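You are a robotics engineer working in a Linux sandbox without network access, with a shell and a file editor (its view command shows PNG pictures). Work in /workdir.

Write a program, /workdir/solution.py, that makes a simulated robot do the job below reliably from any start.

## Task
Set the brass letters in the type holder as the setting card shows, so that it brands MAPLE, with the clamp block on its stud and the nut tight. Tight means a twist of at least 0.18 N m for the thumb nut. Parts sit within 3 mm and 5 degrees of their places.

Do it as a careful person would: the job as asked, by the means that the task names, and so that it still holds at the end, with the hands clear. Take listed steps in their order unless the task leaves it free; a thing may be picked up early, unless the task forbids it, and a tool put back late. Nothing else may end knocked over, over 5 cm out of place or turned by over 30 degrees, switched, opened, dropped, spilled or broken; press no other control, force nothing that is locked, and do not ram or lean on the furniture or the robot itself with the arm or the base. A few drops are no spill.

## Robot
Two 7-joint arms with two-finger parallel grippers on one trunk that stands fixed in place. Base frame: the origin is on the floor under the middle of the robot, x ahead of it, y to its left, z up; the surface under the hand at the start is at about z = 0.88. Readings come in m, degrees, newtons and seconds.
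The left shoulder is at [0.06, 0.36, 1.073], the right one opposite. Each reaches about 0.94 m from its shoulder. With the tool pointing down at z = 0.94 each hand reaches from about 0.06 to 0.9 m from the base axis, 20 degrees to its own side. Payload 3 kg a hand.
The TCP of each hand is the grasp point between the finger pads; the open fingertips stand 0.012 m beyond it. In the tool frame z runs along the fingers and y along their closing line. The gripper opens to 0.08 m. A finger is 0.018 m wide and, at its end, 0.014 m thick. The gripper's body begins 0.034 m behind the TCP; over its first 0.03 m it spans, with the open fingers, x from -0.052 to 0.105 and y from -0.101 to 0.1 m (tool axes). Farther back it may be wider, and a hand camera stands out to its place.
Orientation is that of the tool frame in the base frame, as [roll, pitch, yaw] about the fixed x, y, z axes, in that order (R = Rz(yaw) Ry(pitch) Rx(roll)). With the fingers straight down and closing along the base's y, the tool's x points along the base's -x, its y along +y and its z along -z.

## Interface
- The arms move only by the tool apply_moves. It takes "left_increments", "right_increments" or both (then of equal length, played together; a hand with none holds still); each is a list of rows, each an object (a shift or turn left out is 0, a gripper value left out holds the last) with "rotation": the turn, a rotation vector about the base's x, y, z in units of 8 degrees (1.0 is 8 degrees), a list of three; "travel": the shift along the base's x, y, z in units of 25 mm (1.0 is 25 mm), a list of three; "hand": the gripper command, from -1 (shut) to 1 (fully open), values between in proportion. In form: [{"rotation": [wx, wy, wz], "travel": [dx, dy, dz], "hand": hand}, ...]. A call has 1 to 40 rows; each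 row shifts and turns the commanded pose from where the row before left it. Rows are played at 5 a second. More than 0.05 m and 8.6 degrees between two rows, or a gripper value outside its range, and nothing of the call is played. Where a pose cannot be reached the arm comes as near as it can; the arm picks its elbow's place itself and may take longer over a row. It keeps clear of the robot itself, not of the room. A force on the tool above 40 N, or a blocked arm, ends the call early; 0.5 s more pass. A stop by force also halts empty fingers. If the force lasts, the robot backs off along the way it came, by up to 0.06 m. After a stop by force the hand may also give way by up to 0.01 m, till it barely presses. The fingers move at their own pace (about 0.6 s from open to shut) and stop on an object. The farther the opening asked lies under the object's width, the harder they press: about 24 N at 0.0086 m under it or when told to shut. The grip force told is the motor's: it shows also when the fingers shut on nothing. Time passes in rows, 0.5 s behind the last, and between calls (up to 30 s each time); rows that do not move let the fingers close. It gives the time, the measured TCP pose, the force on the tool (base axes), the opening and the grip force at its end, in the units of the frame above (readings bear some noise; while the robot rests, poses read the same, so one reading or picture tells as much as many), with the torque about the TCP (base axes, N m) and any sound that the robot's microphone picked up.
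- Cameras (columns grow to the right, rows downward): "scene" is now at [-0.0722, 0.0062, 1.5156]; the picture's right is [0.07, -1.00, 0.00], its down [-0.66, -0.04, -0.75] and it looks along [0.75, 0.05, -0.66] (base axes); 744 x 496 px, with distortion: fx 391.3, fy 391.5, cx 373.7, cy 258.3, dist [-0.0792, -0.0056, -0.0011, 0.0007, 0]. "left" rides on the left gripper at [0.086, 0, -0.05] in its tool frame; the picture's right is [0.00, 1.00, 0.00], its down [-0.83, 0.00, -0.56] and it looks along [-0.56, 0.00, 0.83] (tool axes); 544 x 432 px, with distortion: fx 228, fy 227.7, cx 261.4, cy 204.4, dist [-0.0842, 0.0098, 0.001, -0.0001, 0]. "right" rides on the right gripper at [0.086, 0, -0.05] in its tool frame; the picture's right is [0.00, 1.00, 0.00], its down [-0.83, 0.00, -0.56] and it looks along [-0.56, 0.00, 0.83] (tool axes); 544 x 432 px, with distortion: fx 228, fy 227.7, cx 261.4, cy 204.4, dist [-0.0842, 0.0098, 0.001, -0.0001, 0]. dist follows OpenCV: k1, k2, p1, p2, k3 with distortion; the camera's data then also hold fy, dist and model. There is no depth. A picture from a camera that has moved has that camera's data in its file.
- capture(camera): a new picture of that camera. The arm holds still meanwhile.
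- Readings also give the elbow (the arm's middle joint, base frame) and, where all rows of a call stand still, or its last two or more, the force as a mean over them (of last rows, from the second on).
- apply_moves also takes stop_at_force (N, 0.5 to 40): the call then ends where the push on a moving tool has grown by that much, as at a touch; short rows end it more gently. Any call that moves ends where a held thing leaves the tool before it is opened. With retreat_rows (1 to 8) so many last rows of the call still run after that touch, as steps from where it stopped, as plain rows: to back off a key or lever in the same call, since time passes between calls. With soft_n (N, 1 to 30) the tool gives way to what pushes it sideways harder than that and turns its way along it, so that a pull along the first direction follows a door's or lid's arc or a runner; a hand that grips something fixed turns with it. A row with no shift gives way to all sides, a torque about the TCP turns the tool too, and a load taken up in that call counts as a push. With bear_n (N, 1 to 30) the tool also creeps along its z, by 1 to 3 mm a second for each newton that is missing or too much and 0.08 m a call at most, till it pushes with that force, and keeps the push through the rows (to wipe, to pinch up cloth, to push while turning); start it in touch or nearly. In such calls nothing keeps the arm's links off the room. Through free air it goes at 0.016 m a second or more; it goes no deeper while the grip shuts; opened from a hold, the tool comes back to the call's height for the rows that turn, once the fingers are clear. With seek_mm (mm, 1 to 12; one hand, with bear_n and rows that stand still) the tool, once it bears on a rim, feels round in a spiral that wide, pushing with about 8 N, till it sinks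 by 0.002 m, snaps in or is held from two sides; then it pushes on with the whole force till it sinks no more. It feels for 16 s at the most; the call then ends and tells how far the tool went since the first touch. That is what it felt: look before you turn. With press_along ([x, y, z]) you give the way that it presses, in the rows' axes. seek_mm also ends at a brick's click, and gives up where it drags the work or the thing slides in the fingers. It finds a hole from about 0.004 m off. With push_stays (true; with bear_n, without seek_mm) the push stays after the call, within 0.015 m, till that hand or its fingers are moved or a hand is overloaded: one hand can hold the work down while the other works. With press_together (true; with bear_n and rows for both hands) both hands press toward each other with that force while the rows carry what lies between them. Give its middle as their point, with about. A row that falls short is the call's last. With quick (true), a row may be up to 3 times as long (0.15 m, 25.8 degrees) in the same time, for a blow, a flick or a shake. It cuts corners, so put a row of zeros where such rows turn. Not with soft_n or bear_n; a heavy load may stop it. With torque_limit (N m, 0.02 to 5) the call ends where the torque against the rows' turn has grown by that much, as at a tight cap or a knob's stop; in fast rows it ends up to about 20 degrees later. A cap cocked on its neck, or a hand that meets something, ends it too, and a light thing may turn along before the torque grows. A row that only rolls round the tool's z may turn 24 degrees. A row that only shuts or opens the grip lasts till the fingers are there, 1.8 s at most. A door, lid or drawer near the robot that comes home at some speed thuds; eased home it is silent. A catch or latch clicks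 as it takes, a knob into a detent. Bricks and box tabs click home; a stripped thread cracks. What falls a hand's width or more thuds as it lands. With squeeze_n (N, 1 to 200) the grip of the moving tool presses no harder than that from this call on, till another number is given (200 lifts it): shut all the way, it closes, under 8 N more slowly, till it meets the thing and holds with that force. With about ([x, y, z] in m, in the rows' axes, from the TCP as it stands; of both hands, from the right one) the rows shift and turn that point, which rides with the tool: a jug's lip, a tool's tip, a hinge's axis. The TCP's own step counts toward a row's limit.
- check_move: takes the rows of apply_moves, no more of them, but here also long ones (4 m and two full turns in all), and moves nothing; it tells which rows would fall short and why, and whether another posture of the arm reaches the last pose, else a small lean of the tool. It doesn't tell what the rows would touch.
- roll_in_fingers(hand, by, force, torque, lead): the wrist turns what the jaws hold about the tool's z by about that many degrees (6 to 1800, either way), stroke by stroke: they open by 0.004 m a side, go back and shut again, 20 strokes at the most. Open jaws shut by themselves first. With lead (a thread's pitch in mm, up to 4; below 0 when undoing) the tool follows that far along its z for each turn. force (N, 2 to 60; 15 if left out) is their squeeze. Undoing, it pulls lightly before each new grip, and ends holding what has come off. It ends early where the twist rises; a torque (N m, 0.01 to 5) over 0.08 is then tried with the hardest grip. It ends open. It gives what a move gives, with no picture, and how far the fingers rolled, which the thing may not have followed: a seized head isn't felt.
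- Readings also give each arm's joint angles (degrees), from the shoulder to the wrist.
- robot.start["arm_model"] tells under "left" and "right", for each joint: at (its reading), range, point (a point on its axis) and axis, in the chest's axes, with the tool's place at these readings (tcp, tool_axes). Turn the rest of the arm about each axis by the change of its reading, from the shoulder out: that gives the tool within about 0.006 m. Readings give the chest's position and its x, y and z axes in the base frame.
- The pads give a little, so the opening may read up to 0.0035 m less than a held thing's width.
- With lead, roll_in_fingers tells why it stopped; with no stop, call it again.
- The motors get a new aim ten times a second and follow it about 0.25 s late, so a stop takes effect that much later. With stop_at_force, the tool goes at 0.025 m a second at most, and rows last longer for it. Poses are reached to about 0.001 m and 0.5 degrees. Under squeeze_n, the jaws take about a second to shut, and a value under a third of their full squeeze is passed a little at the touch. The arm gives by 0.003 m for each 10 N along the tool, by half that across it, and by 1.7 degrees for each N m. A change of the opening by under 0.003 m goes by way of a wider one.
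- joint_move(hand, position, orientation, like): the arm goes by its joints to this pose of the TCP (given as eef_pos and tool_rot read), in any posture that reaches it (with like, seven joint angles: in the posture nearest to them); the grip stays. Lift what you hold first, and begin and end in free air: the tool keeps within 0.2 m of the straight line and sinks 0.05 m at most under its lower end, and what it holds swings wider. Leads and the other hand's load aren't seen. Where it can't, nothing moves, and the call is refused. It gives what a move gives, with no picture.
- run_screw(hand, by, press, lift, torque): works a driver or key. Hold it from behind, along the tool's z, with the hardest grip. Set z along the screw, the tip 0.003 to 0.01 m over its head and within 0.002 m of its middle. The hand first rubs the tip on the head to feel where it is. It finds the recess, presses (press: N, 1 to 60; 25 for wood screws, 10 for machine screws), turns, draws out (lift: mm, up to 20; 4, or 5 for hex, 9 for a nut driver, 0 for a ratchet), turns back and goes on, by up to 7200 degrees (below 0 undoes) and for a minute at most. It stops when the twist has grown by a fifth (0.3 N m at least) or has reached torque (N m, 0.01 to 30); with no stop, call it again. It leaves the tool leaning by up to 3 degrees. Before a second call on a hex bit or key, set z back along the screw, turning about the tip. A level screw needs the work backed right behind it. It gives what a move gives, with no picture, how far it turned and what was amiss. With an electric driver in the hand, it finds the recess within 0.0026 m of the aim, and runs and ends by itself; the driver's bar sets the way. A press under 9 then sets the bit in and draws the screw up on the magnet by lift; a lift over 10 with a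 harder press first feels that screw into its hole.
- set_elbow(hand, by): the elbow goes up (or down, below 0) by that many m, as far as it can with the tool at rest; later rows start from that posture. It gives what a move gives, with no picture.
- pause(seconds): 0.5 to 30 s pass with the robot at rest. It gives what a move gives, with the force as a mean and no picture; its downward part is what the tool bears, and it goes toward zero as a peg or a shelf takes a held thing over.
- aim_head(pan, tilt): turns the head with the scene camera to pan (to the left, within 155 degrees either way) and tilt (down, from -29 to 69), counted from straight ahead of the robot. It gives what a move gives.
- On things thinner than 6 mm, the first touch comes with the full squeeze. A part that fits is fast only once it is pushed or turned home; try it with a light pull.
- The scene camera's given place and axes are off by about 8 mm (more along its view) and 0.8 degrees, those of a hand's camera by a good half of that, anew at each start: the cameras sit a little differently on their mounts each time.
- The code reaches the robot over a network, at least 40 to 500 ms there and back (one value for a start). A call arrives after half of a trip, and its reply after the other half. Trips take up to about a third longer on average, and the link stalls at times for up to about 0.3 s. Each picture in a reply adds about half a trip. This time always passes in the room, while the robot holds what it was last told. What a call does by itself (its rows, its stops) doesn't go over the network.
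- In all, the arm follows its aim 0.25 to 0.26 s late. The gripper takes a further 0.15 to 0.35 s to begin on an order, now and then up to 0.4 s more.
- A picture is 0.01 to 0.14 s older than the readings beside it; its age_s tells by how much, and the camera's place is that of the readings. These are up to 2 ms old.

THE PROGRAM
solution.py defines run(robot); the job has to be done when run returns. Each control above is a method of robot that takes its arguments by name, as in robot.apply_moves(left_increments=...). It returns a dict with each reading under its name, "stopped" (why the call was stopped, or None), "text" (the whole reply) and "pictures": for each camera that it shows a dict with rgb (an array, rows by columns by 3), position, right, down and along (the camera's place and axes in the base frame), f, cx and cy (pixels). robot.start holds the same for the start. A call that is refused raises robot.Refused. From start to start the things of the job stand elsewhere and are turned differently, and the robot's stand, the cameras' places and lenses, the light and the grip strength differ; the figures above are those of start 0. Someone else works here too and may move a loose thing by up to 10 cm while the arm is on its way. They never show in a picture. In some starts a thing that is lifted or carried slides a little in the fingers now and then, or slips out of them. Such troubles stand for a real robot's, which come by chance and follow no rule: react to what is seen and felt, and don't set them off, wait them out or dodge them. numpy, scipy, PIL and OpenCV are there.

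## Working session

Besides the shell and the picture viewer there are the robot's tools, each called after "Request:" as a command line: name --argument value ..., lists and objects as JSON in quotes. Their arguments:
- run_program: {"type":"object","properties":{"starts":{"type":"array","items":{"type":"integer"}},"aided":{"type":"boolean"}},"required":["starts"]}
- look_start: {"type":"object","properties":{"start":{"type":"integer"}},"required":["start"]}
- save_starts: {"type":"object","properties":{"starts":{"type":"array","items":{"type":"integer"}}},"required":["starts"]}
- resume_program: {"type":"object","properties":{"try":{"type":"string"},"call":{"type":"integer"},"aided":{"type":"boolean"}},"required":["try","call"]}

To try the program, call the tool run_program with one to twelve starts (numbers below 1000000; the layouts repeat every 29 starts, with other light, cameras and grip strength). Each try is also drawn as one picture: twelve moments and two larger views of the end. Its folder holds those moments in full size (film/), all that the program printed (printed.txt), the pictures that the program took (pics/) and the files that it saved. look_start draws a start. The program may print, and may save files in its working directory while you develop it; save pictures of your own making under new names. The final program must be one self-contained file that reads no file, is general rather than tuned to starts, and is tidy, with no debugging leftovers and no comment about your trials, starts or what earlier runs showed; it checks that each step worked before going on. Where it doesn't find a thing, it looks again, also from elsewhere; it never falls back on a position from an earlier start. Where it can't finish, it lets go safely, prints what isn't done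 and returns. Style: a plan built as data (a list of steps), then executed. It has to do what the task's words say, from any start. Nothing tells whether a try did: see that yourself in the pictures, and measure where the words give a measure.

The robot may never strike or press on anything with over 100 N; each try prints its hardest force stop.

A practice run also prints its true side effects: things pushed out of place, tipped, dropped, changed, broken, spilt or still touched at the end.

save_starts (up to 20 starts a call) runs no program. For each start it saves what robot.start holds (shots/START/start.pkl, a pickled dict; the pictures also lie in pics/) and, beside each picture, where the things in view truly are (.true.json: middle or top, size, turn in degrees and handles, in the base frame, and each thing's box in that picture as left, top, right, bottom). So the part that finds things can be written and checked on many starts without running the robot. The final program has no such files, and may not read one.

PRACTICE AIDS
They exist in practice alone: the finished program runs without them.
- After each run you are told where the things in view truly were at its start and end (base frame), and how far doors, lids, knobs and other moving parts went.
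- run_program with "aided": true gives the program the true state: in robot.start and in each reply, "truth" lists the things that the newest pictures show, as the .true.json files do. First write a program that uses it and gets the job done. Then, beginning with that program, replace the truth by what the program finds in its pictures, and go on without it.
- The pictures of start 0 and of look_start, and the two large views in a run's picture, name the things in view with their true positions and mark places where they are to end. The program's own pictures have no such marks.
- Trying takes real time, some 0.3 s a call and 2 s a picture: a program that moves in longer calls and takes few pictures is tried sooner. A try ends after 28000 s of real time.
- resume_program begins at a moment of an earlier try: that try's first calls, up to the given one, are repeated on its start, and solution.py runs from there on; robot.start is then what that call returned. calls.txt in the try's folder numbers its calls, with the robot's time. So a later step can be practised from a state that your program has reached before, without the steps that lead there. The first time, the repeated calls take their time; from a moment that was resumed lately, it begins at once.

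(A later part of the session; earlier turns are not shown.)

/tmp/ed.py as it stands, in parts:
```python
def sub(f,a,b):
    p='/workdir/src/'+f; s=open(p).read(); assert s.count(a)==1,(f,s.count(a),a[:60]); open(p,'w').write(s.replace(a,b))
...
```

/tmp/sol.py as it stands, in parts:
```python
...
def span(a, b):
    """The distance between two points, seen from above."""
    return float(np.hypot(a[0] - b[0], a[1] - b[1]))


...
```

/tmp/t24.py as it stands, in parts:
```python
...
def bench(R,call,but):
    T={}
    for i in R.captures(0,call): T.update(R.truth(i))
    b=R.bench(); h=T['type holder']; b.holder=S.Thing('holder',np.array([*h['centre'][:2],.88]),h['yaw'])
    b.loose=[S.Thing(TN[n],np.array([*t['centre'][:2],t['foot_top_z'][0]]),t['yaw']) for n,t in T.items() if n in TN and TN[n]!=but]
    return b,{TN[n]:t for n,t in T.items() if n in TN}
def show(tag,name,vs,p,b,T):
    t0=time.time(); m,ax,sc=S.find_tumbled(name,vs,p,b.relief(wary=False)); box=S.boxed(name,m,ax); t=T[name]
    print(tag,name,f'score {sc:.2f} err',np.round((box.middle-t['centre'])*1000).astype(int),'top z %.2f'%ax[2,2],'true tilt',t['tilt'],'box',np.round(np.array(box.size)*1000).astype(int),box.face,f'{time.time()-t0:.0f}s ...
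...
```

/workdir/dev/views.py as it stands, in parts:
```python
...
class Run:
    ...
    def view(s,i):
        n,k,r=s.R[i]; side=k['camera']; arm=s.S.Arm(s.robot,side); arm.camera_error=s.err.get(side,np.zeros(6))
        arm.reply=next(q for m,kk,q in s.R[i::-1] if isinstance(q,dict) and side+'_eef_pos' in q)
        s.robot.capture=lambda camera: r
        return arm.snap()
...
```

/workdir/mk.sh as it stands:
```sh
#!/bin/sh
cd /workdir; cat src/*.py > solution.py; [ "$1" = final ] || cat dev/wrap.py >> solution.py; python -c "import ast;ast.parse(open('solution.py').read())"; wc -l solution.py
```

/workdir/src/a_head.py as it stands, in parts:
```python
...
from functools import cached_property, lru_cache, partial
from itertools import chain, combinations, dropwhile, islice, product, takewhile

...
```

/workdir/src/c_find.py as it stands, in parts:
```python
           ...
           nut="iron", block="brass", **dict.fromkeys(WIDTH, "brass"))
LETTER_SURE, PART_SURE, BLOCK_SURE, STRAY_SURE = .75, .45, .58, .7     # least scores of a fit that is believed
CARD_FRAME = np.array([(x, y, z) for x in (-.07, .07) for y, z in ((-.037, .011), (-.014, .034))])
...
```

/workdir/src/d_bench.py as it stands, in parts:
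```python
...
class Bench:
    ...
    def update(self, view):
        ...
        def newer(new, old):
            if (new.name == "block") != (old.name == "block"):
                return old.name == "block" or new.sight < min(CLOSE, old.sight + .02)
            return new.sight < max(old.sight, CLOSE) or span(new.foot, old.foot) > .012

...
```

```bash
cd /workdir; cat src/f_grasp.py; cat tr.sh; cat /tmp/ed.py
```

```text
# ---------------------------------------------------------------- choosing grasps and places

HOVER = .045                        # over a grasp, from where the camera sees the part
RUN_IN = .007                       # a letter is let into the channel so far short of its place
FLIPS = {2: ((-25, 55), (-26, 46), (-15, 57)), 0: ((50, -28), (45, -27))}   # tilts to take and to set down a block


@dataclass(eq=False)
class Grasp:
    thing: Thing
    pose: Pose
    width: float
    opening: float
    cost: float = 0.

    def skin(self):
        """Points all over the part, in the tool's frame."""
        x, y, z = self.thing.size
        return self.pose.to_own(self.thing.to_base(skin((-x / 2, x / 2, -y / 2, y / 2, 0, z), .006)))

    def fits(self, width):
        return abs(width - self.width) < (.003 if self.thing.name in HOME else .007)

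    def centred(self, point):
        """The grasp as it is with the tool at that point: the fingers draw the part to their middle."""
        pose = replace(self.pose, point=point)
        closing = pose.axes[:, 1]
        thing = replace(self.thing, foot=self.thing.foot + closing * ((point - self.pose.point) @ closing))
        return replace(self, pose=pose, thing=thing)

    def room(self, relief):
        """The clearance of the open hand on its way down, and of the fingers as they shut."""
        return float(min(relief.clearance(self.pose.to_base(hand_skin(round(opening, 3))))
                         for opening in (self.opening, self.width + .003)))


@dataclass
class Move:
    """An arm, its grasp of a part, and the tool's pose where the part is put."""
    arm: Arm
    grasp: Grasp
    place: Pose
    cost: float
    result: Thing = None            # the part as it then lies on the bench; None if it goes in the holder


def grasp_of(thing, turn, tilt=0., shift=0., spare=.012, higher=0.):
    """The grasp at a turn from the part's yaw, shifted along the part's x (its y if turned across).
    Fingers that come askew turn the part square as they shut."""
    across, askew = (0, 0) if thing.name == "nut" else (round(turn / 90) % 2, abs(wrap(turn, 90)))
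    tips = higher + max(.003, thing.size[2] - (.011 if thing.name in WIDTH else .006 if thing.name == "clamp" else .015))
    pose = Pose(thing.to_base([0, shift, 0] if across else [shift, 0, 0]), thing.yaw + turn, tilt)
    pose = pose.moved(-PAD * pose.axes[:, 2] * [1, 1, 0])
    pose = pose.moved(up(tips + .012 * heading(tilt)[0] + .009 * abs(heading(tilt)[1])))
    width, length = thing.size[1 - across], thing.size[across]
    opening = np.dot([width, length], heading(askew)[:2]) + spare
    return Grasp(thing, pose, width, opening, 150 * higher + abs(tilt) / 40 + askew / 8 + (spare < .01) * .6)


def seating_grasps(thing):
    """The grasps from which a part can go straight into the holder."""
    if thing.name == "nut":
        ways = product(range(0, 360, 30), [0])
    elif thing.name == "clamp":
        ways = product((0, 180), (.002, .007, -.004))
    else:
        clear = max(0., .010 - thing.size[0] / 2)       # of the letter before it in the row
        ways = product((0, 180), (clear, clear + .003))
    return [replace(grasp, cost=grasp.cost + 50 * abs(shift)) for turn, shift in ways for spare in (.012, .006)
            for grasp in [grasp_of(thing, turn, 0, shift, spare)]]


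def shifting_grasps(thing):
    """The grasps from which a part can be put elsewhere as it is."""
    highers = dict(clamp=[0], stray=np.arange(0, min(thing.size[2] - .005, .0125), .002)).get(thing.name, (0, .0035))
    return [replace(grasp, cost=grasp.cost + 100 * abs(shift) + 2 * (thing.name == "stray" and turn % 180 > 0))
            for turn, tilt, shift, spare, higher in
            product(range(0, 360, 18), (0, -15, 15, -27, 27, 40), (0, -.005, .005), (.012, .006), highers)
            if not shift or thing.name != "nut" and turn % 90 == 0
            for grasp in [grasp_of(thing, turn, tilt, shift, spare, higher)]]


def flipping_grasps(block):
    """The grasps of a block near its face, each with the tilt at which it is then set down on end."""
    shift = min(block.size[0] / 2 - .0065, .003 if block.name == "stray" else 1)
    return [(replace(grasp, cost=grasp.cost + (80 - abs(end - start)) / 6 + higher * 100), end)
            for quarter, tilts in FLIPS.items() for start, end in tilts
            for spare, higher in product((.012, .006), (0, .002))
            for grasp in [grasp_of(block, 90 * quarter, start, shift, spare, higher)]]


def wrist_clear(arm, pose, relief):
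    ring = [heading(angle) * radius - up(depth)
            for angle in range(0, 360, 30) for radius, depth in ((.03, .07), (.07, .04))]
    return relief.rise(arm.wrist(pose) + np.array(ring), .008) < 0


def seating_strain(arm, pose, relief):
    """The arm's strain at a pose over the holder; more than 1 where the hand's body has no room there."""
    return arm.strain(pose) if relief.clearance(pose.to_base(hand_skin(0, False))) >= .003 else 1.5


class Planner:
    """Chooses among the ways to move a part: the clearest and easiest one that an arm reaches."""

    def __init__(self, bench, arms):
        self.bench, self.arms = bench, arms
        self.failed = []            # the poses of grasps that came to nothing

    def takes(self, grasps, relief):
        """Each arm with each of the grasps that is clear and within its reach, the best first."""
        options = []
        for grasp in grasps:
            room = grasp.room(relief)
            tried = sum(span(grasp.pose.point, old.point) < .008 and abs(wrap(grasp.pose.yaw - old.yaw, 180)) < 20
                        for old in self.failed)
            for arm in self.arms if room else ():
                pose = arm.wound(grasp.pose)
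                strain = arm.strain(pose)
                if strain < 1 and wrist_clear(arm, pose, relief):
                    cost = grasp.cost + .3 * MARGINS.index(room) ** 2 + 2 * strain ** 2 + 8 * tried + arm.parked
                    options.append((arm, replace(grasp, pose=pose, cost=cost), grasp))
        return sorted(options, key=lambda option: option[1].cost)

    def first_reached(self, moves):
        for move in sorted(moves, key=lambda m: m.cost)[:12]:
            pick, place = move.grasp.pose, move.place
            if move.arm.reaches([pick.moved(up(.08)), pick, pick.moved(up(.06)), place.moved(up(.06)), place]):
                return move
        return None

    def seating(self, thing, target, relief):
        """The best move of a part straight to its target in the holder, or None."""
        moves = []
        for arm, grasp, _ in self.takes(seating_grasps(thing), relief):
            for turn in range(0, 360, 45) if thing.name == "nut" else [0]:
                place = arm.wound(grasp.pose.carried(thing, target.shifted(0, 0, turn)))
                if seating_strain(arm, place, relief) < 1:
                    swing = abs(place.yaw - grasp.pose.yaw) / 300
                    moves.append(Move(arm, grasp, place, grasp.cost + 2 * arm.strain(place) ** 2 + swing))
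        return self.first_reached(moves)

    def setting_down(self, arm, grasp, tilt, relief):
        """The best moves that put a grasped part on a free spot, from where it can be taken well."""
        points, rooms = self.bench.free_spots(relief)
        thing, flipped = grasp.thing, abs(tilt - grasp.pose.tilt) > 45
        body = Pose(np.zeros(3), 0, tilt).to_base(grasp.skin())
        tips = Pose(np.zeros(3), 0, tilt).to_base(hand_skin(0))[:, 2].min() - .003
        tool = Pose(-np.r_[body.mean(0)[:2], min(body[:, 2].min(), tips) if thing.name == "stray" else body[:, 2].min()], 0, tilt)
        result = Thing(thing.name, np.zeros(3), thing.yaw - grasp.pose.yaw, thing.size, face=thing.face)
        if flipped:
            result = Thing(thing.name, np.zeros(3), 0, (thing.size[2], thing.size[1], BODY + RELIEF))
            thens = [[grasp_of(result, turn), grasp_of(result, turn + 90)] for turn in (0, 180)]
        elif thing.name == "block":
            thens = [[g] for g, _ in flipping_grasps(result)[::4]]
        else:
            thens = [[grasp_of(result, turn)] for turn in (0, 180)]

        def clear(pose, opening, yaw):
            cloud = Thing(thing.name, np.zeros(3), yaw, thing.size).to_base(pose.to_base(hand_skin(round(opening, 3))))
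            return relief.rise(points[:, None] + cloud[cloud[:, 2] < .13], .005) < -.0012

        def onward(other, grasp, frame):
            """The strain of taking the part up from there with that grasp, and of seating it."""
            pose = Pose(frame.to_base(grasp.pose.point), frame.yaw + grasp.pose.yaw, grasp.pose.tilt)
            return max(other.strain(pose), at_holder[other, grasp]) + .3 * (other is not arm)

        at_holder = {(other, then[0]): 0 if result.name not in HOME else seating_strain(
            other, then[0].pose.carried(result, self.bench.place(thing.name, HOME[thing.name])), relief)
            for other in self.arms for then in thens}
        moves = []
        for yaw in range(0, 360, 20):
            usable = clear(tool, grasp.opening, yaw)
            if not usable.any():
                continue
            ready = [np.all([clear(g.pose, g.opening, yaw) for g in then], 0) for then in thens]
            for index in np.flatnonzero(usable):
                frame = replace(result, foot=points[index], yaw=yaw)
                place = arm.wound(Pose(frame.to_base(tool.point), yaw, tilt))
                if arm.strain(place) >= 1:
                    continue
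                after = min([onward(other, then[0], frame)
                             for then, free in zip(thens, ready) if free[index] for other in self.arms] + [1.5])
                needed = np.hypot(*result.size[:2]) / 2 + .02
                cost = (grasp.cost + 2 * arm.strain(place) ** 2 + 3 * after ** 2 + 200 * max(0., needed - rooms[index])
                        + 3 * span(frame.foot, thing.foot) + abs(place.yaw - grasp.pose.yaw) / 300)
                if rooms[index] > needed - .015:
                    moves.append(Move(arm, grasp, place, cost, replace(frame, yaw=wrap(yaw + result.yaw))))
        moves = (move for move in sorted(moves, key=lambda m: m.cost) if wrist_clear(arm, move.place, relief))
        return list(islice(moves, 4))

    def best_setting_down(self, tilts, relief):
        """The best move from grasps, each given with the tilt at which it is set down; or None."""
        moves, kinds = [], set()
        for arm, grasp, given in self.takes(tilts, relief):
            kind = arm.side, round(grasp.pose.yaw), grasp.pose.tilt
            if kind not in kinds and len(kinds) < 6 and not any(m.cost < grasp.cost + .5 for m in moves):
                kinds.add(kind)
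                moves += self.setting_down(arm, grasp, tilts[given], relief)
        return self.first_reached(moves)

    def shifting(self, thing, relief):
        return self.best_setting_down({grasp: grasp.pose.tilt for grasp in shifting_grasps(thing)}, relief)

    def flipping(self, block, relief):
        return self.best_setting_down(dict(flipping_grasps(block)), relief)

#!/bin/sh
# tr.sh run from to [pattern to drop]
awk -v a=$2 -v b=$3 '$1>=a && $1<=b' /workdir/runs/$1/trace.txt | grep -v "check [lr].*every\|> take_in\|> follow\|> choose\|> confirm\|> bring\|> put_d\|capture\|look_at_holder\|> check_row\|> locate\|> map_f${4:+\|$4}" | sed 's/\b0\.\([0-9]\)/.\1/g; s/, /,/g; s/stopped in row \([0-9]*\) ([a-z]* hand): /STOP\1 /; s/the force on the tool changed.*/force/; s/it sank and bears.*touch:/sank/; s/stop_at_force/f/; s/   */ /g' | cut -c1-${W:-210}
def sub(f,a,b):
    p='/workdir/src/'+f; s=open(p).read(); assert s.count(a)==1,(f,s.count(a),a[:60]); open(p,'w').write(s.replace(a,b))
def cut(f,a,z,b):
    """replace from marker a up to (not including) marker z"""
    p='/workdir/src/'+f; s=open(p).read(); assert s.count(a)==1,(f,s.count(a),a[:60]); i=s.index(a); j=s.index(z,i+len(a)) if z else len(s); open(p,'w').write(s[:i]+b+s[j:])
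```

```bash
cd /workdir; python - <<'E'
import sys; sys.path.insert(0,'/tmp')
from ed import *
sub('c_find.py','.75, .45, .58, .7 ','.75, .45, .58, .65')
sub('a_head.py','islice, product, takewhile','islice, product')
E
grep -n takewhile src/*; ./mk.sh; echo 'PLAN = [PLAN[0], PLAN[-4], PLAN[-2], PLAN[-1]]' >> solution.py
```

```text
1931 solution.py
```

Request:
run_program --starts '[0,1,3]' --aided true

```text
start 0: the program ran to its end; ended at 665 s after 281 calls; force stops 0; side effects: none; picture: runs/020_start0/film.png
truly, at the start (base frame, m): letter e type middle [0.761, 0.023, 0.893], turned -90.0 degrees; letter l type middle [0.759, -0.18, 0.893], turned 84.0 degrees; letter p type middle [0.634, 0.138, 0.893], turned -88.0 degrees; letter a type middle [0.537, 0.038, 0.893], turned -76.0 degrees; letter m type middle [0.765, 0.183, 0.893], turned -175.0 degrees; clamp block middle [0.583, -0.17, 0.886], turned -134.0 degrees; thumb nut middle [0.57, -0.104, 0.887], turned 133.0 degrees; vice jaw middle [0.54, -0.3, 0.95], slid to 0.0 (shut 0.0, open 0.08); letter s type middle [0.72, -0.063, 0.901], turned -88.0 degrees; type board middle [0.72, -0.015, 0.884], turned -90.0 degrees; type holder middle [0.605, 0.02, 0.903], turned -90.0 degrees; bench scale tare button middle [0.834, -0.155, 0.899], slid to -0.0 (shut 0.0, open 0.002); vice screw bar middle [0.465, -0.3, 0.926], turned to 0.0 degrees (shut 0.0, open 200.0); setting card middle [0.666, 0.266, 0.922], turned -79.0 degrees; pasteboard care card middle [0.805, -0.3, 0.88], turned -86.0 degrees; letter h type middle [0.72, 0.081, 0.901], turned -92.0 degrees
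truly, at the end (base frame, m): letter e type middle [0.761, 0.023, 0.893], turned -90.0 degrees; letter l type middle [0.759, -0.18, 0.893], turned 84.0 degrees; letter p type middle [0.634, 0.138, 0.893], turned -88.0 degrees; letter a type middle [0.537, 0.038, 0.893], turned -76.0 degrees; letter m type middle [0.765, 0.183, 0.893], turned -175.0 degrees; clamp block middle [0.607, -0.024, 0.908], turned -90.0 degrees; thumb nut middle [0.607, -0.033, 0.921], turned 110.0 degrees; vice screw bar middle [0.465, -0.3, 0.926], turned to 0.0 degrees (shut 0.0, open 200.0); vice jaw middle [0.54, -0.3, 0.95], slid to 0.0 (shut 0.0, open 0.08)
truly, parts that move: vice jaw slides from 0 (shut) to 80 (open) mm: 0 at the start, 0 to 0 on the way, 0 at the end; bench scale tare button slides from 0 (shut) to 2 (open) mm: -0 at the start, -0 to -0 on the way, -0 at the end; vice screw bar turns from 0 (shut) to 200 (open) degrees: 0 at the start, 0 to 0 on the way, 0 at the end; wax drawer slides from 0 (shut) to 330 (open) mm: 0 at the start, 0 to 0 on the way, 0 at the end
DROP clamp 75 0.008
Hitch: dropped.
DROP nut 177 0.035
Hitch: dropped.
Done.
nut yaw ['343!201', '17!201', '17!201', '120200', '21!199']
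last seen E[65,155,-22] L[253,149,-22] P[-83,30,-22] A[-4,-69,-22] M[-166,162,-22] clamp[1,0,0] nut[1,0,0]
calls 281 clock 665 cpu 111

start 1: the program ran to its end; ended at 1016 s after 386 calls; force stops 0; side effects: none; picture: runs/020_start1/film.png
truly, at the start (base frame, m): letter e type middle [0.646, -0.201, 0.893], turned 91.0 degrees; letter l type middle [0.597, -0.236, 0.893], turned 90.0 degrees; letter p type middle [0.701, -0.063, 0.901], turned -130.0 degrees; letter a type middle [0.656, -0.277, 0.893], turned -26.0 degrees; letter m type middle [0.672, -0.115, 0.893], turned -45.0 degrees; clamp block middle [0.539, -0.082, 0.886], turned 76.0 degrees; thumb nut middle [0.54, -0.18, 0.887], turned -84.0 degrees; vice jaw middle [0.54, -0.4, 0.95], slid to 0.0 (shut 0.0, open 0.08); vice screw bar middle [0.465, -0.4, 0.926], turned to 0.0 degrees (shut 0.0, open 200.0); setting card middle [0.698, 0.168, 0.922], turned -70.0 degrees; letter h type middle [0.72, -0.019, 0.901], turned -92.0 degrees; type holder middle [0.605, -0.08, 0.903], turned -90.0 degrees; bare ash butter board middle [0.865, 0.145, 0.886], turned 0.0 degrees; type board middle [0.72, -0.115, 0.884], turned -90.0 degrees; letter s type middle [0.72, -0.163, 0.901], turned -88.0 degrees
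truly, at the end (base frame, m): letter e type middle [0.646, -0.201, 0.893], turned 91.0 degrees; letter l type middle [0.597, -0.236, 0.893], turned 90.0 degrees; letter p type middle [0.702, -0.063, 0.901], turned -130.0 degrees; letter a type middle [0.656, -0.277, 0.893], turned -26.0 degrees; letter m type middle [0.68, -0.115, 0.893], turned -45.0 degrees; clamp block middle [0.605, -0.123, 0.908], turned -90.0 degrees; thumb nut middle [0.604, -0.133, 0.921], turned -111.0 degrees; vice screw bar middle [0.465, -0.4, 0.926], turned to 0.0 degrees (shut 0.0, open 200.0); vice jaw middle [0.54, -0.4, 0.95], slid to 0.0 (shut 0.0, open 0.08)
truly, parts that move: vice jaw slides from 0 (shut) to 80 (open) mm: 0 at the start, 0 to 0 on the way, 0 at the end; vice screw bar turns from 0 (shut) to 200 (open) degrees: 0 at the start, 0 to 0 on the way, 0 at the end; bench scale tare button slides from 0 (shut) to 2 (open) mm: -0 at the start, -0 to -0 on the way, -0 at the end; wax drawer slides from 0 (shut) to 330 (open) mm: 0 at the start, 0 to 0 on the way, 0 at the end; abrasives drawer slides from 0 (shut) to 330 (open) mm: 0 at the start, 0 to 0 on the way, 0 at the end; ink pad lid turns from 0 (shut) to 180 (open) degrees: 180 at the start, 180 to 180 on the way, 180 at the end
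DROP clamp 76 0.032
Hitch: dropped.
Hitch: the clamp is not to be found.
DROP nut 299 0.066
Hitch: dropped.
Done.
nut yaw ['364!-13', '2!-13', '120-20', '1!-20', '120-21']
last seen E[186,41,-22] L[206,-8,-22] P[17,97,-14] A[212,51,-22] M[29,75,-22] clamp[0,0,0] nut[1,-1,0]
calls 386 clock 1016 cpu 196

start 3: the program ran to its end; ended at 699 s after 277 calls; force stops 0; side effects: none; picture: runs/020_start3/film.png
truly, at the start (base frame, m): letter e type middle [0.67, 0.007, 0.893], turned 141.0 degrees; letter l type middle [0.768, -0.172, 0.893], turned 47.0 degrees; letter p type middle [0.601, 0.172, 0.893], turned -137.0 degrees; letter a type middle [0.736, 0.028, 0.901], turned -115.0 degrees; letter m type middle [0.669, 0.136, 0.893], turned 57.0 degrees; clamp block middle [0.558, -0.156, 0.886], turned 96.0 degrees; thumb nut middle [0.642, -0.097, 0.887], turned -1.0 degrees; vice jaw middle [0.54, -0.3, 0.95], slid to 0.0 (shut 0.0, open 0.08); vice screw bar middle [0.465, -0.3, 0.926], turned to 0.0 degrees (shut 0.0, open 200.0); setting card middle [0.698, 0.245, 0.922], turned -92.0 degrees; type holder middle [0.605, 0.02, 0.903], turned -90.0 degrees; letter s type middle [0.72, -0.063, 0.901], turned -88.0 degrees; type board middle [0.72, -0.015, 0.884], turned -90.0 degrees; letter h type middle [0.72, 0.081, 0.901], turned -92.0 degrees; bare ash butter board middle [0.865, 0.245, 0.886], turned 0.0 degrees; bench scale tare button middle [0.834, -0.155, 0.899], slid to -0.0 (shut 0.0, open 0.002)
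truly, at the end (base frame, m): letter e type middle [0.67, 0.007, 0.893], turned 141.0 degrees; letter l type middle [0.768, -0.172, 0.893], turned 47.0 degrees; letter p type middle [0.601, 0.172, 0.893], turned -137.0 degrees; letter a type middle [0.736, 0.028, 0.901], turned -115.0 degrees; letter m type middle [0.669, 0.136, 0.893], turned 57.0 degrees; clamp block middle [0.605, -0.024, 0.908], turned -90.0 degrees; thumb nut middle [0.605, -0.034, 0.921], turned -14.0 degrees; vice screw bar middle [0.465, -0.3, 0.926], turned to 0.0 degrees (shut 0.0, open 200.0); vice jaw middle [0.54, -0.3, 0.95], slid to 0.0 (shut 0.0, open 0.08)
truly, parts that move: vice jaw slides from 0 (shut) to 80 (open) mm: 0 at the start, 0 to 0 on the way, 0 at the end; vice screw bar turns from 0 (shut) to 200 (open) degrees: 0 at the start, 0 to 0 on the way, 0 at the end; bench scale tare button slides from 0 (shut) to 2 (open) mm: -0 at the start, -0 to -0 on the way, -0 at the end; wax drawer slides from 0 (shut) to 330 (open) mm: 0 at the start, 0 to 0 on the way, 0 at the end
DROP clamp 50 0.008
Hitch: dropped.
DROP nut 146 0.017
Hitch: dropped.
Done.
nut yaw ['365!81', '0!79', '12078', '1!77', '12076']
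last seen E[78,65,-22] L[241,163,-22] P[-119,-4,-22] A[7,131,-14] M[-123,64,-22] clamp[0,0,0] nut[1,0,0]
calls 277 clock 698 cpu 120
```

```bash
cd /workdir; grep -n "rummage\|^ *[0-9]* *[0-9]* ! \|< locate\|< choose" runs/020_start1/trace.txt | cut -c1-230 | head -40
```

```text
69: 43  104 < locate clamp[0.539, -0.0825, 0.88] 76.5 s0.86/0.20
72: 44  104 < choose <right clamp[0.539, -0.0825, 0.88] 76.5 s0.86/0.20 P[0.539, -0.0825, 0.898] 167 0 o0.059 -> P[0.593, 0.0558, 0.898] 120 0 c0.6 shift>
99: 62  145 < locate clamp[0.5931, 0.0569, 0.88] 30.2 s0.83/0.16
102: 63  145 < choose <right clamp[0.5931, 0.0569, 0.88] 30.2 s0.83/0.16 P[0.5948, 0.0579, 0.898] 210 0 o0.034 -> P[0.6051, -0.1262, 0.92] 90 0 c0.5 seat>
123: 78  183 ! bring_over dropped
142: 88  195 > rummage clamp [0.6346, -0.1125, 0.9725]
250:161  351 ! locate the clamp is not to be found
268:170  365 > rummage clamp [0.6346, -0.1125, 0.9725]
285:186  388 < rummage stray[0.6573, -0.1067, 0.8776] -27.4 s0.00/1.00 [12.  47.8 23.7] face=True
286:186  388 < locate stray[0.6573, -0.1067, 0.8776] -27.4 s0.00/1.00 [12.  47.8 23.7] face=True
289:187  388 < choose <right stray[0.6573, -0.1067, 0.8776] -27.4 s0.00/1.00 [12.  47.8 23.7] face=True P[0.6581, -0.1071, 0.9082] -27 15 o0.054 -> P[0.6058, 0.0555, 0.9106] -20 15 c3.9 shift>
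321:212  456 > rummage clamp [0.605, 0.0558, 0.88]
338:228  481 < rummage stray[0.6048, 0.0564, 0.8777] -199.9 s0.00/1.00 [12.3 47.5 23.2] face=True
339:228  481 < locate stray[0.6048, 0.0564, 0.8777] -199.9 s0.00/1.00 [12.3 47.5 23.2] face=True
342:229  481 < choose <right stray[0.6048, 0.0564, 0.8777] -199.9 s0.00/1.00 [12.3 47.5 23.2] face=True P[0.6038, 0.0568, 0.9006] -20 -25 o0.059 -> P[0.5966, 0.0628, 0.9017] 140 55 c1.5 shift>
366:248  540 > rummage clamp [0.6038, 0.0561, 0.88]
383:264  565 < rummage clamp[0.6038, 0.0561, 0.88] 47.9 s0.84/0.16
384:264  565 < locate clamp[0.6038, 0.0561, 0.88] 47.9 s0.84/0.16
387:265  565 < choose <right clamp[0.6038, 0.0561, 0.88] 47.9 s0.84/0.16 P[0.6051, 0.0576, 0.898] 228 0 o0.034 -> P[0.606, -0.1263, 0.92] 90 0 c1.4 seat>
418:285  625 < locate nut[0.5394, -0.1797, 0.88] -13.7 s0.70/0.19
421:286  625 < choose <right nut[0.5394, -0.1797, 0.88] -13.7 s0.70/0.19 P[0.5394, -0.1797, 0.895] 166 0 o0.038 -> P[0.6045, -0.1339, 0.929] 180 0 c0.0 seat>
442:301  653 ! bring_over dropped
461:311  668 > rummage nut [0.5512, -0.1718, 0.88]
478:327  692 < rummage nut[0.5512, -0.1718, 0.88] 3.3 s0.76/0.19
479:327  692 < locate nut[0.5512, -0.1718, 0.88] 3.3 s0.76/0.19
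482:328  692 < choose <right nut[0.5512, -0.1718, 0.88] 3.3 s0.76/0.19 P[0.5512, -0.1718, 0.895] 183 0 o0.038 -> P[0.6064, -0.1337, 0.929] 180 0 c0.0 seat>
```

```bash
cd /workdir; cat /tmp/t22.py; cat /tmp/t27.py; cat dev/views.py
```

```text
import sys; sys.path.insert(0,'dev')
import load, views, numpy as np, cv2
S=load.module()
def crop(run,calls,name,half=.025):
    R=views.Run(S,run); ims=[]
    for c in calls:
        c=R.captures(0,c)[-1]; v=R.view(c); t=R.truth(c).get(name)
        if not t: continue
        p=np.array(t['centre']); u=v.project(p); r=int(half/np.linalg.norm(p-v.origin)*228)+1
        im=cv2.getRectSubPix(v.rgb,(2*r,2*r),tuple(map(float,u))); im=cv2.resize(im,(240,240),interpolation=cv2.INTER_CUBIC)
        cv2.putText(im,f"{c} t{t.get('tilt')}",(3,14),0,.45,(255,0,0),1); ims.append(im)
    return ims
if __name__=='__main__':
    ims=[]
    for a in sys.argv[2:]:
        run,lo,hi=a.split(':'); ims+=crop(run,views.Run(S,run).captures(int(lo),int(hi)),sys.argv[1],.025 if 'clamp' not in sys.argv[1] else .035)
    load.sheet(ims,6)
import sys; sys.path.insert(0,'/tmp')
from t24 import *
for run in sys.argv[1:]:
    R=views.Run(S,run)
    for name,p,caps in [s for s in sets(run) if s[0]=='clamp'][:1]:
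        b,T=bench(R,caps[-1],name); show(f'{run}:{caps}',name,[R.view(c) for c in caps],p,b,T)
import re, numpy as np, rec
class Run:
    def __init__(s,S,run):
        s.S=S; s.R=rec.load(run); s.name=run
        s.err={}; side=None
        for l in open(f'/workdir/runs/{run}/trace.txt'):
            if '> calibrate' in l: side=l.split()[-1]
            if '< calibrate' in l: s.err[side]=np.array(eval(l[l.index('['):]))
            if '< map_fixtures' in l:
                s.fix=[S.Thing(n,np.array(eval(p)),float(y)) for n,p,y in re.findall(r'(\w+)(\[[-\d., ]+\]) (-?[\d.]+)',l)]
        class Rb: start=s.R[0][2]
        s.robot=Rb()
    def captures(s,a=0,b=9999):
        return [i for i,(n,k,r) in enumerate(s.R) if n=='capture' and a<=i<=b and k['camera']!='scene']
    def view(s,i):
        n,k,r=s.R[i]; side=k['camera']; arm=s.S.Arm(s.robot,side); arm.camera_error=s.err.get(side,np.zeros(6))
        arm.reply=next(q for m,kk,q in s.R[i::-1] if isinstance(q,dict) and side+'_eef_pos' in q)
        s.robot.capture=lambda camera: r
        return arm.snap()
    def truth(s,i): return {t['name']:t for t in s.R[i][2].get('truth',[])}
    def bench(s):
        b=s.S.Bench(s.fix[0]); b.fixtures=s.fix[1:]; b.ground=s.S.lattice(b.holder.foot,b.holder.yaw,.4,.3,.002); b.bare=np.zeros(b.ground.shape[:2],np.float32); return b
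```

```bash
cd /workdir; python /tmp/t22.py 'clamp block' 020_start1:78:110 020_start1:170:186; ./tr.sh 020_start1 76 90 | head -20; ./tr.sh 020_start1 186 212
```

```text
 76 179 apply r 25 [.6347,-.1126,.9718] [179.9,.3,-89.6] F [-.6,-.5,-1.1] M .02 w .0217 39.2 
 77 181 apply r 3 [.6348,-.1125,.9718] [179.9,.3,-89.6] F [.2,-.4,.0] M .01 w .028 .0 
 78 183 apply r 3 [.6348,-.1125,.9718] [179.9,.3,-89.5] F [.1,.2,.3] M -.03 w .0 30.8 
 78 183 ! bring_over dropped
 78 183 > recover
 81 186 apply r 3 [.6348,-.1124,.9739] [179.9,.3,-89.6] F [-.2,-.1,-.2] M .01 w .0 29.8 
 82 190 apply r 16 [.6611,-.0809,.9898] [-180.0,-.1,-179.5] F [.1,-.3,.0] M .01 w .0 30.5 
 83 190 < follow_holder holder[.6061,-.0803,.88] -89.9 s0.63/.17
 86 193 apply r 3 [.6611,-.081,.9986] [-180.0,-.1,-179.5] F [-.1,1.1,.3] M -.01 w .0 30.7 
 87 195 apply r 7 [.6814,-.0921,1.0198] [180.0,.1,-156.5] F [.0,-.5,-.3] M -.03 w .0 30.0 
 88 195 < take_in [H[.72,-.0187,.888] 88.7 s0.92/.30,P[.7013,-.0628,.888] -129.0 s0.91/.21,A[.6556,-.2769,.88] -25.9 s0.94/.33,L[.5974,-.2362,.88] 90.5 s0.94/.28,M[.6714,-.1154,.88] -45.4 s0.97/.20,nut[.5394,-.
 88 195 > rummage clamp [.6346,-.1125,.9725]
186 388 < rummage stray[.6573,-.1067,.8776] -27.4 s0.00/1.00 [12. 47.8 23.7] face=True
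186 388 < locate stray[.6573,-.1067,.8776] -27.4 s0.00/1.00 [12. 47.8 23.7] face=True
187 388 < choose <right stray[.6573,-.1067,.8776] -27.4 s0.00/1.00 [12. 47.8 23.7] face=True P[.6581,-.1071,.9082] -27 15 o0.054 -> P[.6058,.0555,.9106] -20 15 c3.9 shift>
189 415 apply r 35 [.6581,-.108,.9546] [179.9,-14.9,152.8] F [-.1,.4,.5] M -.01 w .054 .0 
190 417 apply r 3 [.658,-.1078,.9249] [179.9,-14.9,152.8] F [-.4,.0,-.1] M .02 w .054 .1 
191 418 apply r 3 [.6582,-.1066,.925] [179.9,-14.9,152.8] F [.7,.6,-.6] M .0 w .054 .1 
192 420 apply r 3 [.658,-.1075,.925] [179.9,-14.9,152.8] F [-.5,-.3,.6] M -.01 w .054 .0 
193 422 apply r 8 {'f': 4} [.6584,-.1075,.9084] [179.9,-14.9,152.8] F [.3,.4,.2] M -.02 w .054 .2 
194 425 apply r 3 {'squeeze_n': 40} [.6584,-.1075,.9085] [179.9,-14.9,152.8] F [.0,.0,.3] M -.02 w .0467 38.6 
195 427 apply r 6 [.6582,-.1074,.9387] [179.9,-14.9,152.8] F [-.2,-.1,-.4] M .0 w .0467 38.5 
197 429 apply r 3 [.6589,-.1081,.9479] [179.9,-14.9,152.8] F [.0,1.4,-1.2] M .02 w .0467 38.5 
198 434 apply r 18 [.6051,.0553,.9403] [-180.0,-15.0,160.3] F [-.1,-.3,-1.8] M .02 w .0467 38.5 
199 435 apply r 4 [.6062,.0558,.9208] [-180.0,-15.0,160.3] F [-.2,.1,-1.1] M .0 w .0467 39.3 
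200 438 apply r 11 {'f': 3} [.6063,.0556,.9089] [179.9,-15.0,160.3] F [.2,-.3,-.5] M -.01 w .0467 38.7 STOP10 force
201 440 apply r 3 {'squeeze_n': 40} [.6063,.0556,.9089] [179.9,-15.0,160.3] F [.9,-.2,-1.1] M -.02 w .0537 .0 
202 442 apply r 6 [.6063,.0558,.9382] [179.9,-15.0,160.3] F [-.2,-.2,-.8] M .0 w .0537 .0 
205 445 apply r 3 [.6063,.0559,.9438] [179.9,-15.0,160.3] F [-.9,.5,.8] M .01 w .0537 .1 
206 448 apply r 12 [.6452,.0871,.9795] [-180.0,-.1,-142.8] F [.2,.6,-.1] M -.04 w .0537 .1 
207 448 < take_in [nut[.5394,-.1797,.88] -13.7 s0.70/.19,S[.7204,-.1633,.888] 91.0 s0.93/.17,M[.6797,-.1157,.88] -45.5 s0.93/.15,E[.6459,-.2012,.88] 90.8 s0.95/.20,L[.5968,-.2361,.88] 90.6 s0.97/.18,A[.6554,-.2
210 454 apply r 4 [.6459,.0867,1.0013] [-180.0,-.1,-142.8] F [.1,-.5,.6] M -.02 w .0537 .0 
211 456 apply r 6 [.6131,.0628,1.0443] [-179.8,14.8,-142.8] F [.1,-.4,.6] M -.01 w .0537 .1 
212 456 < take_in [nut[.5394,-.1797,.88] -13.7 s0.70/.19,S[.7204,-.1633,.888] 91.0 s0.93/.17,M[.6797,-.1157,.88] -45.5 s0.93/.15,E[.6459,-.2012,.88] 90.8 s0.95/.20,L[.5968,-.2361,.88] 90.6 s0.97/.18,A[.6554,-.2
212 456 > rummage clamp [.605,.0558,.88]
```

View /workdir/v/a.png

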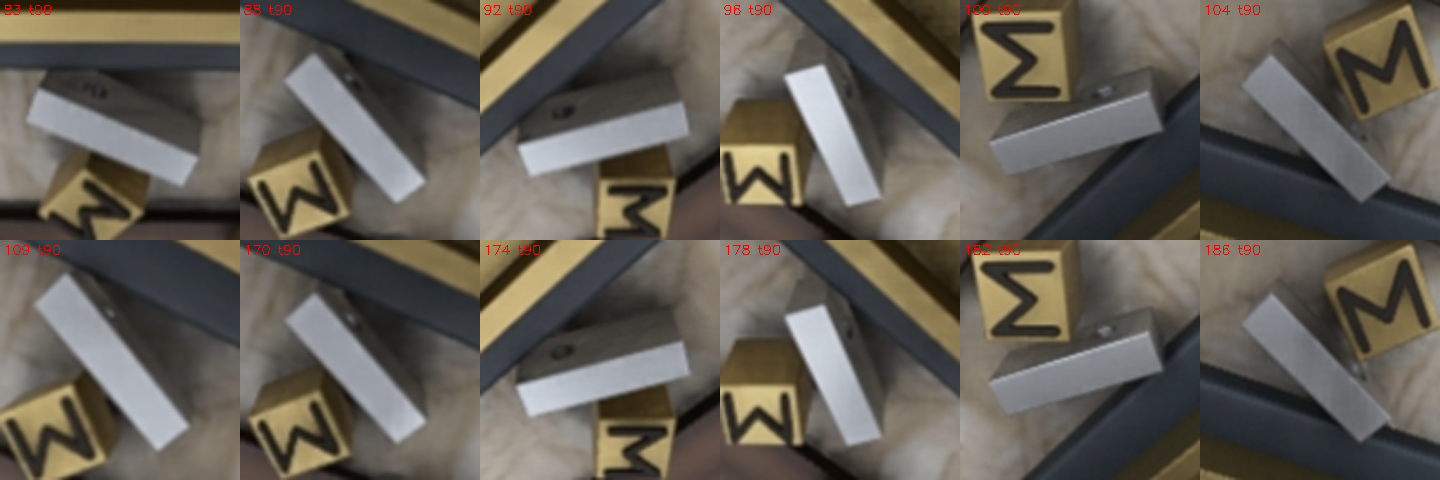

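```bash
cd /workdir; cat /tmp/t24.py; timeout 500 python /tmp/t24.py pos 020_start1
```

```text
import sys,time,re,glob; sys.path.insert(0,'dev')
import load, views, numpy as np
S=load.module()
TN={**{f'letter {k.lower()} type':k for k in S.WIDTH},'clamp block':'clamp','thumb nut':'nut'}
def sets(run):
    L=open(f'runs/{run}/trace.txt').read().split('\n'); out=[]
    for i,l in enumerate(L):
        m=re.match(r'\s*(\d+) +\d+ > rummage (\w+) (\[.*?\])',l)
        if m:
            caps=[int(q.split()[0]) for q in L[i:i+200] if 'capture' in q][:4]; out.append((m[2],np.array(eval(m[3])),caps))
    return out
def bench(R,call,but):
    T={}
    for i in R.captures(0,call): T.update(R.truth(i))
    b=R.bench(); h=T['type holder']; b.holder=S.Thing('holder',np.array([*h['centre'][:2],.88]),h['yaw'])
    b.loose=[S.Thing(TN[n],np.array([*t['centre'][:2],t['foot_top_z'][0]]),t['yaw']) for n,t in T.items() if n in TN and TN[n]!=but]
    return b,{TN[n]:t for n,t in T.items() if n in TN}
def show(tag,name,vs,p,b,T):
    t0=time.time(); m,ax,sc=S.find_tumbled(name,vs,p,b.relief(wary=False)); box=S.boxed(name,m,ax); t=T[name]
    print(tag,name,f'score {sc:.2f} err',np.round((box.middle-t['centre'])*1000).astype(int),'top z %.2f'%ax[2,2],'true tilt',t['tilt'],'box',np.round(np.array(box.size)*1000).astype(int),box.face,f'{time.time()-t0:.0f}s',flush=True)
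if __name__=='__main__':
    for run in sys.argv[2:]:
        R=views.Run(S,run)
        for name,p,caps in sets(run):
            vs=[R.view(c) for c in caps]
            if sys.argv[1]=='pos':
                b,T=bench(R,caps[-1],name); show(f'{run}:{caps[0]}',name,vs,p,b,T)
                for other in ('nut','clamp'):
                    if other!=name and S.span(T[other]['centre'],p)<.11:
                        b,T=bench(R,caps[-1],other); show('    also',other,vs,np.array(T[other]['centre']),b,T)
            else:
                b,T=bench(R,caps[-1],None)
                for n in ["clamp"]: show(f'NEG {run}:{caps[0]}',n,vs,p,b,T)
020_start1:92 clamp score 0.79 err [ 0  0 -2] top z 0.01 true tilt 90 box [12 47 22] True 11s
020_start1:174 clamp score 0.79 err [ 0  0 -2] top z 0.00 true tilt 90 box [12 47 22] True 10s
020_start1:216 clamp score 0.66 err [ 0  0 -1] top z 0.01 true tilt 90 box [12 47 23] True 8s
020_start1:252 clamp score 0.77 err [0 0 0] top z 1.00 true tilt 0 box [22 47 14] False 10s
020_start1:315 nut score 1.00 err [0 0 0] top z 1.00 true tilt 0 box [25 25 15] False 13s
    also clamp score 0.64 err [1 0 6] top z -0.97 true tilt 0 box [49 23 24] False 9s
```

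```bash
cd /workdir; grep "< take_in" runs/020_start1/trace.txt | awk '$1>=80 && $1<=175' | sed 's/\b0\.\([0-9]\)/.\1/g; s/, /,/g; s/[HSAELP]\[[^]]*\] [-0-9.]* s[./0-9]*,\?//g' | cut -c1-260 | head -8; cat > /tmp/t28.py <<'E'
import sys; sys.path.insert(0,'/tmp')
from t24 import *
R=views.Run(S,'020_start1'); vs=[R.view(c) for c in (92,96,100,104)]
b,T=bench(R,104,'clamp')
import numpy as np
orig=np.random.default_rng
for seed in range(6):
    np.random.default_rng=lambda s,seed=seed: orig(seed+1)
    show(seed,'clamp',vs,np.array([.6346,-.1125,.9725]),b,T)
E
python /tmp/t28.py
```

```text
 88  195 < take_in [M[.6714,-.1154,.88] -45.4 s0.97/.20,nut[.5394,-.1797,.88] -13.7 s0.70/.19,]
104  219 < take_in [M[.6714,-.1154,.88] -45.4 s0.97/.20,nut[.5394,-.1797,.88] -13.7 s0.70/.19,]
104  219 < take_in [M[.6714,-.1154,.88] -45.4 s0.97/.20,nut[.5394,-.1797,.88] -13.7 s0.70/.19,]
104  219 < take_in [nut[.5394,-.1797,.88] -13.7 s0.70/.19,M[.6798,-.1154,.88] -44.3 s0.95/.16,]
104  219 < take_in [nut[.5394,-.1797,.88] -13.7 s0.70/.19,M[.6797,-.1157,.88] -45.5 s0.93/.15,]
109  253 < take_in [nut[.5394,-.1797,.88] -13.7 s0.70/.19,M[.6797,-.1157,.88] -45.5 s0.93/.15,]
113  259 < take_in [nut[.5394,-.1797,.88] -13.7 s0.70/.19,M[.6797,-.1157,.88] -45.5 s0.93/.15,]
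118  269 < take_in [nut[.5394,-.1797,.88] -13.7 s0.70/.19,M[.6797,-.1157,.88] -45.5 s0.93/.15,]
0 clamp score 0.76 err [ 0  0 -2] top z -0.01 true tilt 90 box [12 47 22] True 9s
1 clamp score 0.76 err [ 0  0 -1] top z -0.00 true tilt 90 box [12 48 24] True 9s
2 clamp score 0.75 err [ 0  0 -1] top z 0.01 true tilt 90 box [12 48 24] True 8s
3 clamp score 0.76 err [ 0  0 -1] top z -0.00 true tilt 90 box [12 48 24] True 10s
4 clamp score 0.76 err [ 0  0 -1] top z 0.01 true tilt 90 box [12 48 24] True 9s
5 clamp score 0.77 err [ 0  0 -2] top z -0.03 true tilt 90 box [13 47 23] True 9s
```

```bash
cd /workdir; python - <<'E'
import sys; sys.path.insert(0,'/tmp')
from ed import *
sub('d_bench.py','span(new.foot, old.foot) > .012','span(new.foot, old.foot) > .02 * new.sight')
E
./mk.sh; python /tmp/t22.py 'clamp block' 020_start1:213:228 020_start0:85:104  020_start3:58:78; grep -h "< rummage\|^ *[0-9]* *[0-9]* ! " runs/020_start[03]/trace.txt | cut -c1-150
```

```text
1931 solution.py
 77  147 ! bring_over dropped
103  176 < rummage stray[0.6019, -0.0192, 0.9041] -208.5 s0.00/1.00 [19.4 51.5 35. ] face=True
142  252 < rummage clamp[0.6303, -0.1304, 0.88] 62.9 s0.68/0.18
179  324 ! bring_over dropped
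207  358 < rummage nut[0.5883, -0.1331, 0.88] -1.6 s0.76/0.23
 52  115 ! bring_over dropped
 78  144 < rummage stray[0.5883, -0.0235, 0.9127] 86.5 s0.00/1.00 [12.7 47.8 24.1] face=True
112  213 < rummage clamp[0.56, -0.1072, 0.88] -70.3 s0.83/0.16
148  283 ! bring_over dropped
173  312 < rummage stray[0.6226, -0.0358, 0.9137] 173.5 s0.00/1.00 [25.5 24.8 15.3] face=False
208  379 < rummage nut[0.6424, -0.1085, 0.88] 8.9 s0.67/0.16
```

View /workdir/v/a.png

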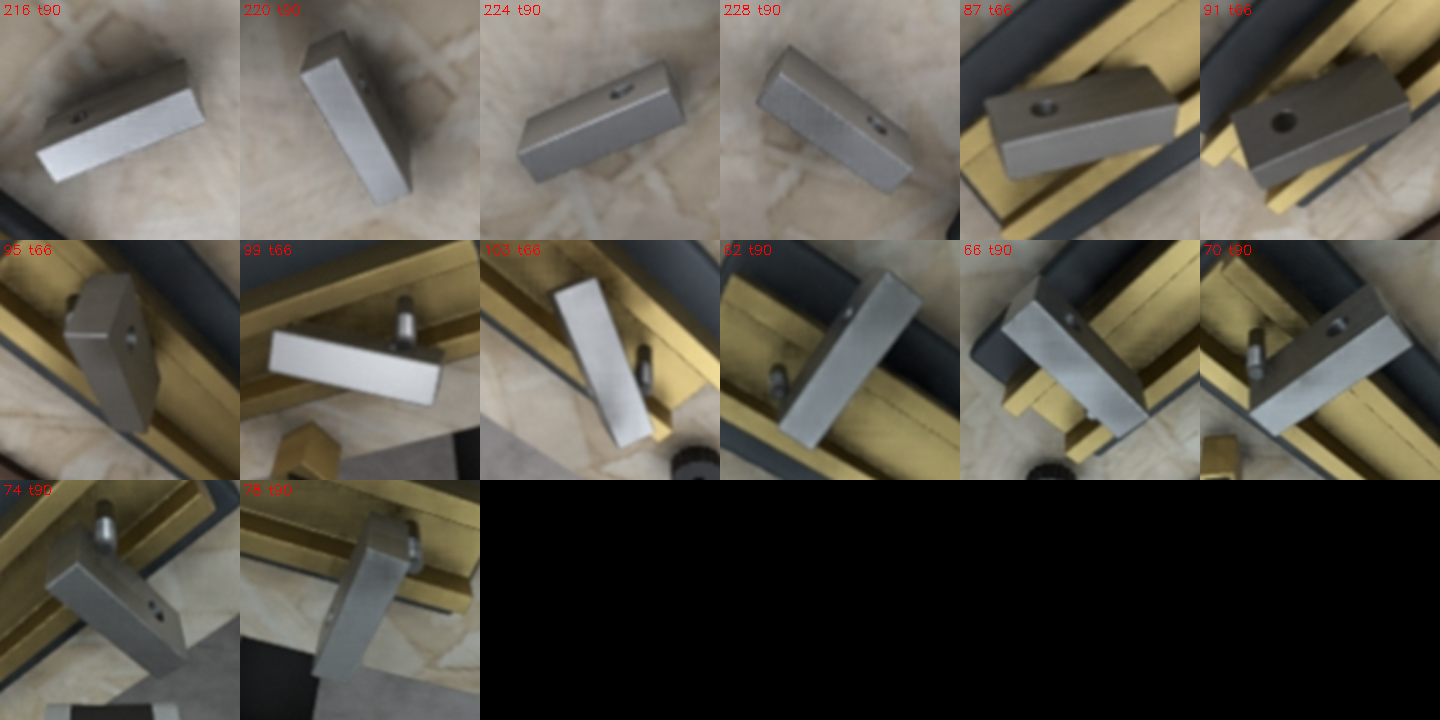

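```bash
cd /workdir; cat runs/01*/trace.txt | grep "< check_row" | grep -o "[ELPAM]-\?[0-9.]*" | python -c "
import sys,numpy as np,collections
d=collections.defaultdict(list)
for l in sys.stdin: d[l[0]].append(float(l[1:]))
for k,v in d.items(): print(k,len(v),np.percentile(v,[0,2,50,98,100]))"
cat runs/0*/trace.txt | grep "< map_fixtures" | sed 's/\[[-0-9., ]*\] [-0-9.]* s[./0-9]*//g' | awk '{$1="";$2="";print}' | sort | uniq -c; cat runs/01*/printed.txt | grep Hitch | sed 's/the [A-Z] /the X /; s/the [A-Z]\./the X./' | cut -c1-110| sort | uniq -c | sort -rn
```

```text
E 105 [0.1 0.2 0.7 1.3 1.5]
L 80 [-0.1    0.058  0.7    1.3    1.8  ]
P 67 [0.1   0.1   0.6   1.168 1.9  ]
A 53 [0.    0.104 0.8   1.196 1.5  ]
M 39 [0.1 0.1 0.7 1.1 1.1]
      2   < map_fixtures [holder, board, card, scale]
     45   < map_fixtures [holder, board, card, vice, scale]
     35 Hitch: the right arm stopped: a pose was out of reach.
     30 Hitch: dropped.
     26 Hitch: the type holder is not where it was.
     21 Hitch: the clamp is not to be found.
     17 Hitch: the X is not to be found.
     10 Hitch: no hand can get at the X.
      9 Hitch: the left arm stopped: a pose was out of reach.
      9 Hitch: the X is not where it was.
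      8 Hitch: the nut does not get tight.
      8 Hitch: the X has left the fingers.
      7 Hitch: the nut is not where it was.
      6 Hitch: there is no room for the fingers at the X.
      6 Hitch: the X does not sit right.
      4 Hitch: the clamp does not go in.
      4 Hitch: no hand can get at the clamp.
      3 Hitch: the nut has left the fingers.
      3 Hitch: the left arm stopped: stopped in row 1 (left hand): the held thing left the tool; the commanded pose is
      3 Hitch: the clamp is not where it was.
      3 Hitch: the clamp does not sit right.
      3 Hitch: 1.1549999999999998 is not a number from -1 to 1.
      3 Hitch: 1.0299999999999998 is not a number from -1 to 1.
      2 Hitch: the clamp has left the fingers.
      1 Hitch: the stray has left the fingers.
      1 Hitch: the nut was upside down.
      1 Hitch: the nut does not sit right.
      1 Hitch: the fingers met something on their way down to the stray.
      1 Hitch: the fingers did not get hold of the nut.
      1 Hitch: the fingers did not get hold of the X.
      1 Hitch: the block is not where it was.
      1 Hitch: the block has left the fingers.
```

```bash
cd /workdir; for r in runs/01[2-9]*/ runs/020*/; do c=$(grep Hitch $r/printed.txt | grep -v dropped | sed 's/Hitch: //' | cut -c1-60 | sort | uniq -c | tr -s ' ' | tr '\n' ';'); [ -n "$c" ] && echo "$r $c"; done | cut -c1-330; grep -l "map_fixtures \[holder" runs/*/trace.txt | xargs grep -L "< map_fixtures.*vice"
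```

```text
runs/012_start10/  3 1.1549999999999998 is not a number from -1 to 1.; 1 the E has left the fingers.; 1 the P has left the fingers.; 7 the P is not to be found.;
runs/012_start11/  2 the E does not sit right.;
runs/012_start9/  3 1.0299999999999998 is not a number from -1 to 1.; 6 no hand can get at the E.; 1 the E has left the fingers.; 1 the E is not where it was.;
runs/013_start10/  4 no hand can get at the E.; 1 the E is not where it was.; 1 the clamp is not where it was.;
runs/013_start11/  6 there is no room for the fingers at the M.;
runs/013_start18/  1 the E does not sit right.; 1 the nut is not where it was.;
runs/013_start2/  1 the E does not sit right.; 1 the M does not sit right.;
runs/013_start38/  1 the clamp does not sit right.; 4 the clamp is not to be found.; 1 the nut is not where it was.;
runs/013_start39/  4 no hand can get at the clamp.; 1 the E does not sit right.; 1 the clamp does not sit right.; 1 the clamp is not where it was.;
runs/013_start4/  6 the E is not to be found.;
runs/013_start9/  1 the clamp does not sit right.; 2 the clamp is not to be found.; 1 the clamp is not where it was.; 4 the left arm stopped: a pose was out of reach.; 1 the nut has left the fingers.; 9 the type holder is not where it was.;
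runs/014_start1/  1 the A is not where it was.; 1 the clamp has left the fingers.;
runs/014_start11/  1 the L is not where it was.; 6 the right arm stopped: a pose was out of reach.; 15 the type holder is not where it was.;
runs/014_start12/  1 the L has left the fingers.;
runs/014_start3/  1 the M has left the fingers.;
runs/014_start4/  4 the E is not to be found.; 1 the block has left the fingers.; 5 the left arm stopped: a pose was out of reach.;
runs/014_start5/  1 the A has left the fingers.;
runs/014_start8/  25 the right arm stopped: a pose was out of reach.;
runs/015_start0/  4 the L is not where it was.; 1 the fingers did not get hold of the L.;
runs/015_start10/  1 the A has left the fingers.; 1 the clamp has left the fingers.; 2 the left arm stopped: stopped in row 1 (left hand): the held;
runs/015_start14/  1 the L is not where it was.;
runs/015_start16/  1 the A has left the fingers.; 4 the nut does not get tight.; 1 the nut has left the fingers.; 2 the type holder is not where it was.;
runs/015_start7/  1 the block is not where it was.; 4 the nut does not get tight.;
runs/019_start0/  5 the clamp is not to be found.;
runs/019_start1/  5 the clamp is not to be found.;
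runs/019_start12/  1 the left arm stopped: stopped in row 1 (left hand): the held; 1 the nut has left the fingers.; 1 the stray has left the fingers.;
runs/019_start13/  1 the fingers met something on their way down to the stray.;
runs/019_start16/  1 the nut does not sit right.; 1 the nut was upside down.;
runs/019_start3/  5 the clamp is not to be found.;
runs/020_start1/  1 the clamp is not to be found.;
runs/012_start18/trace.txt
runs/013_start18/trace.txt
```

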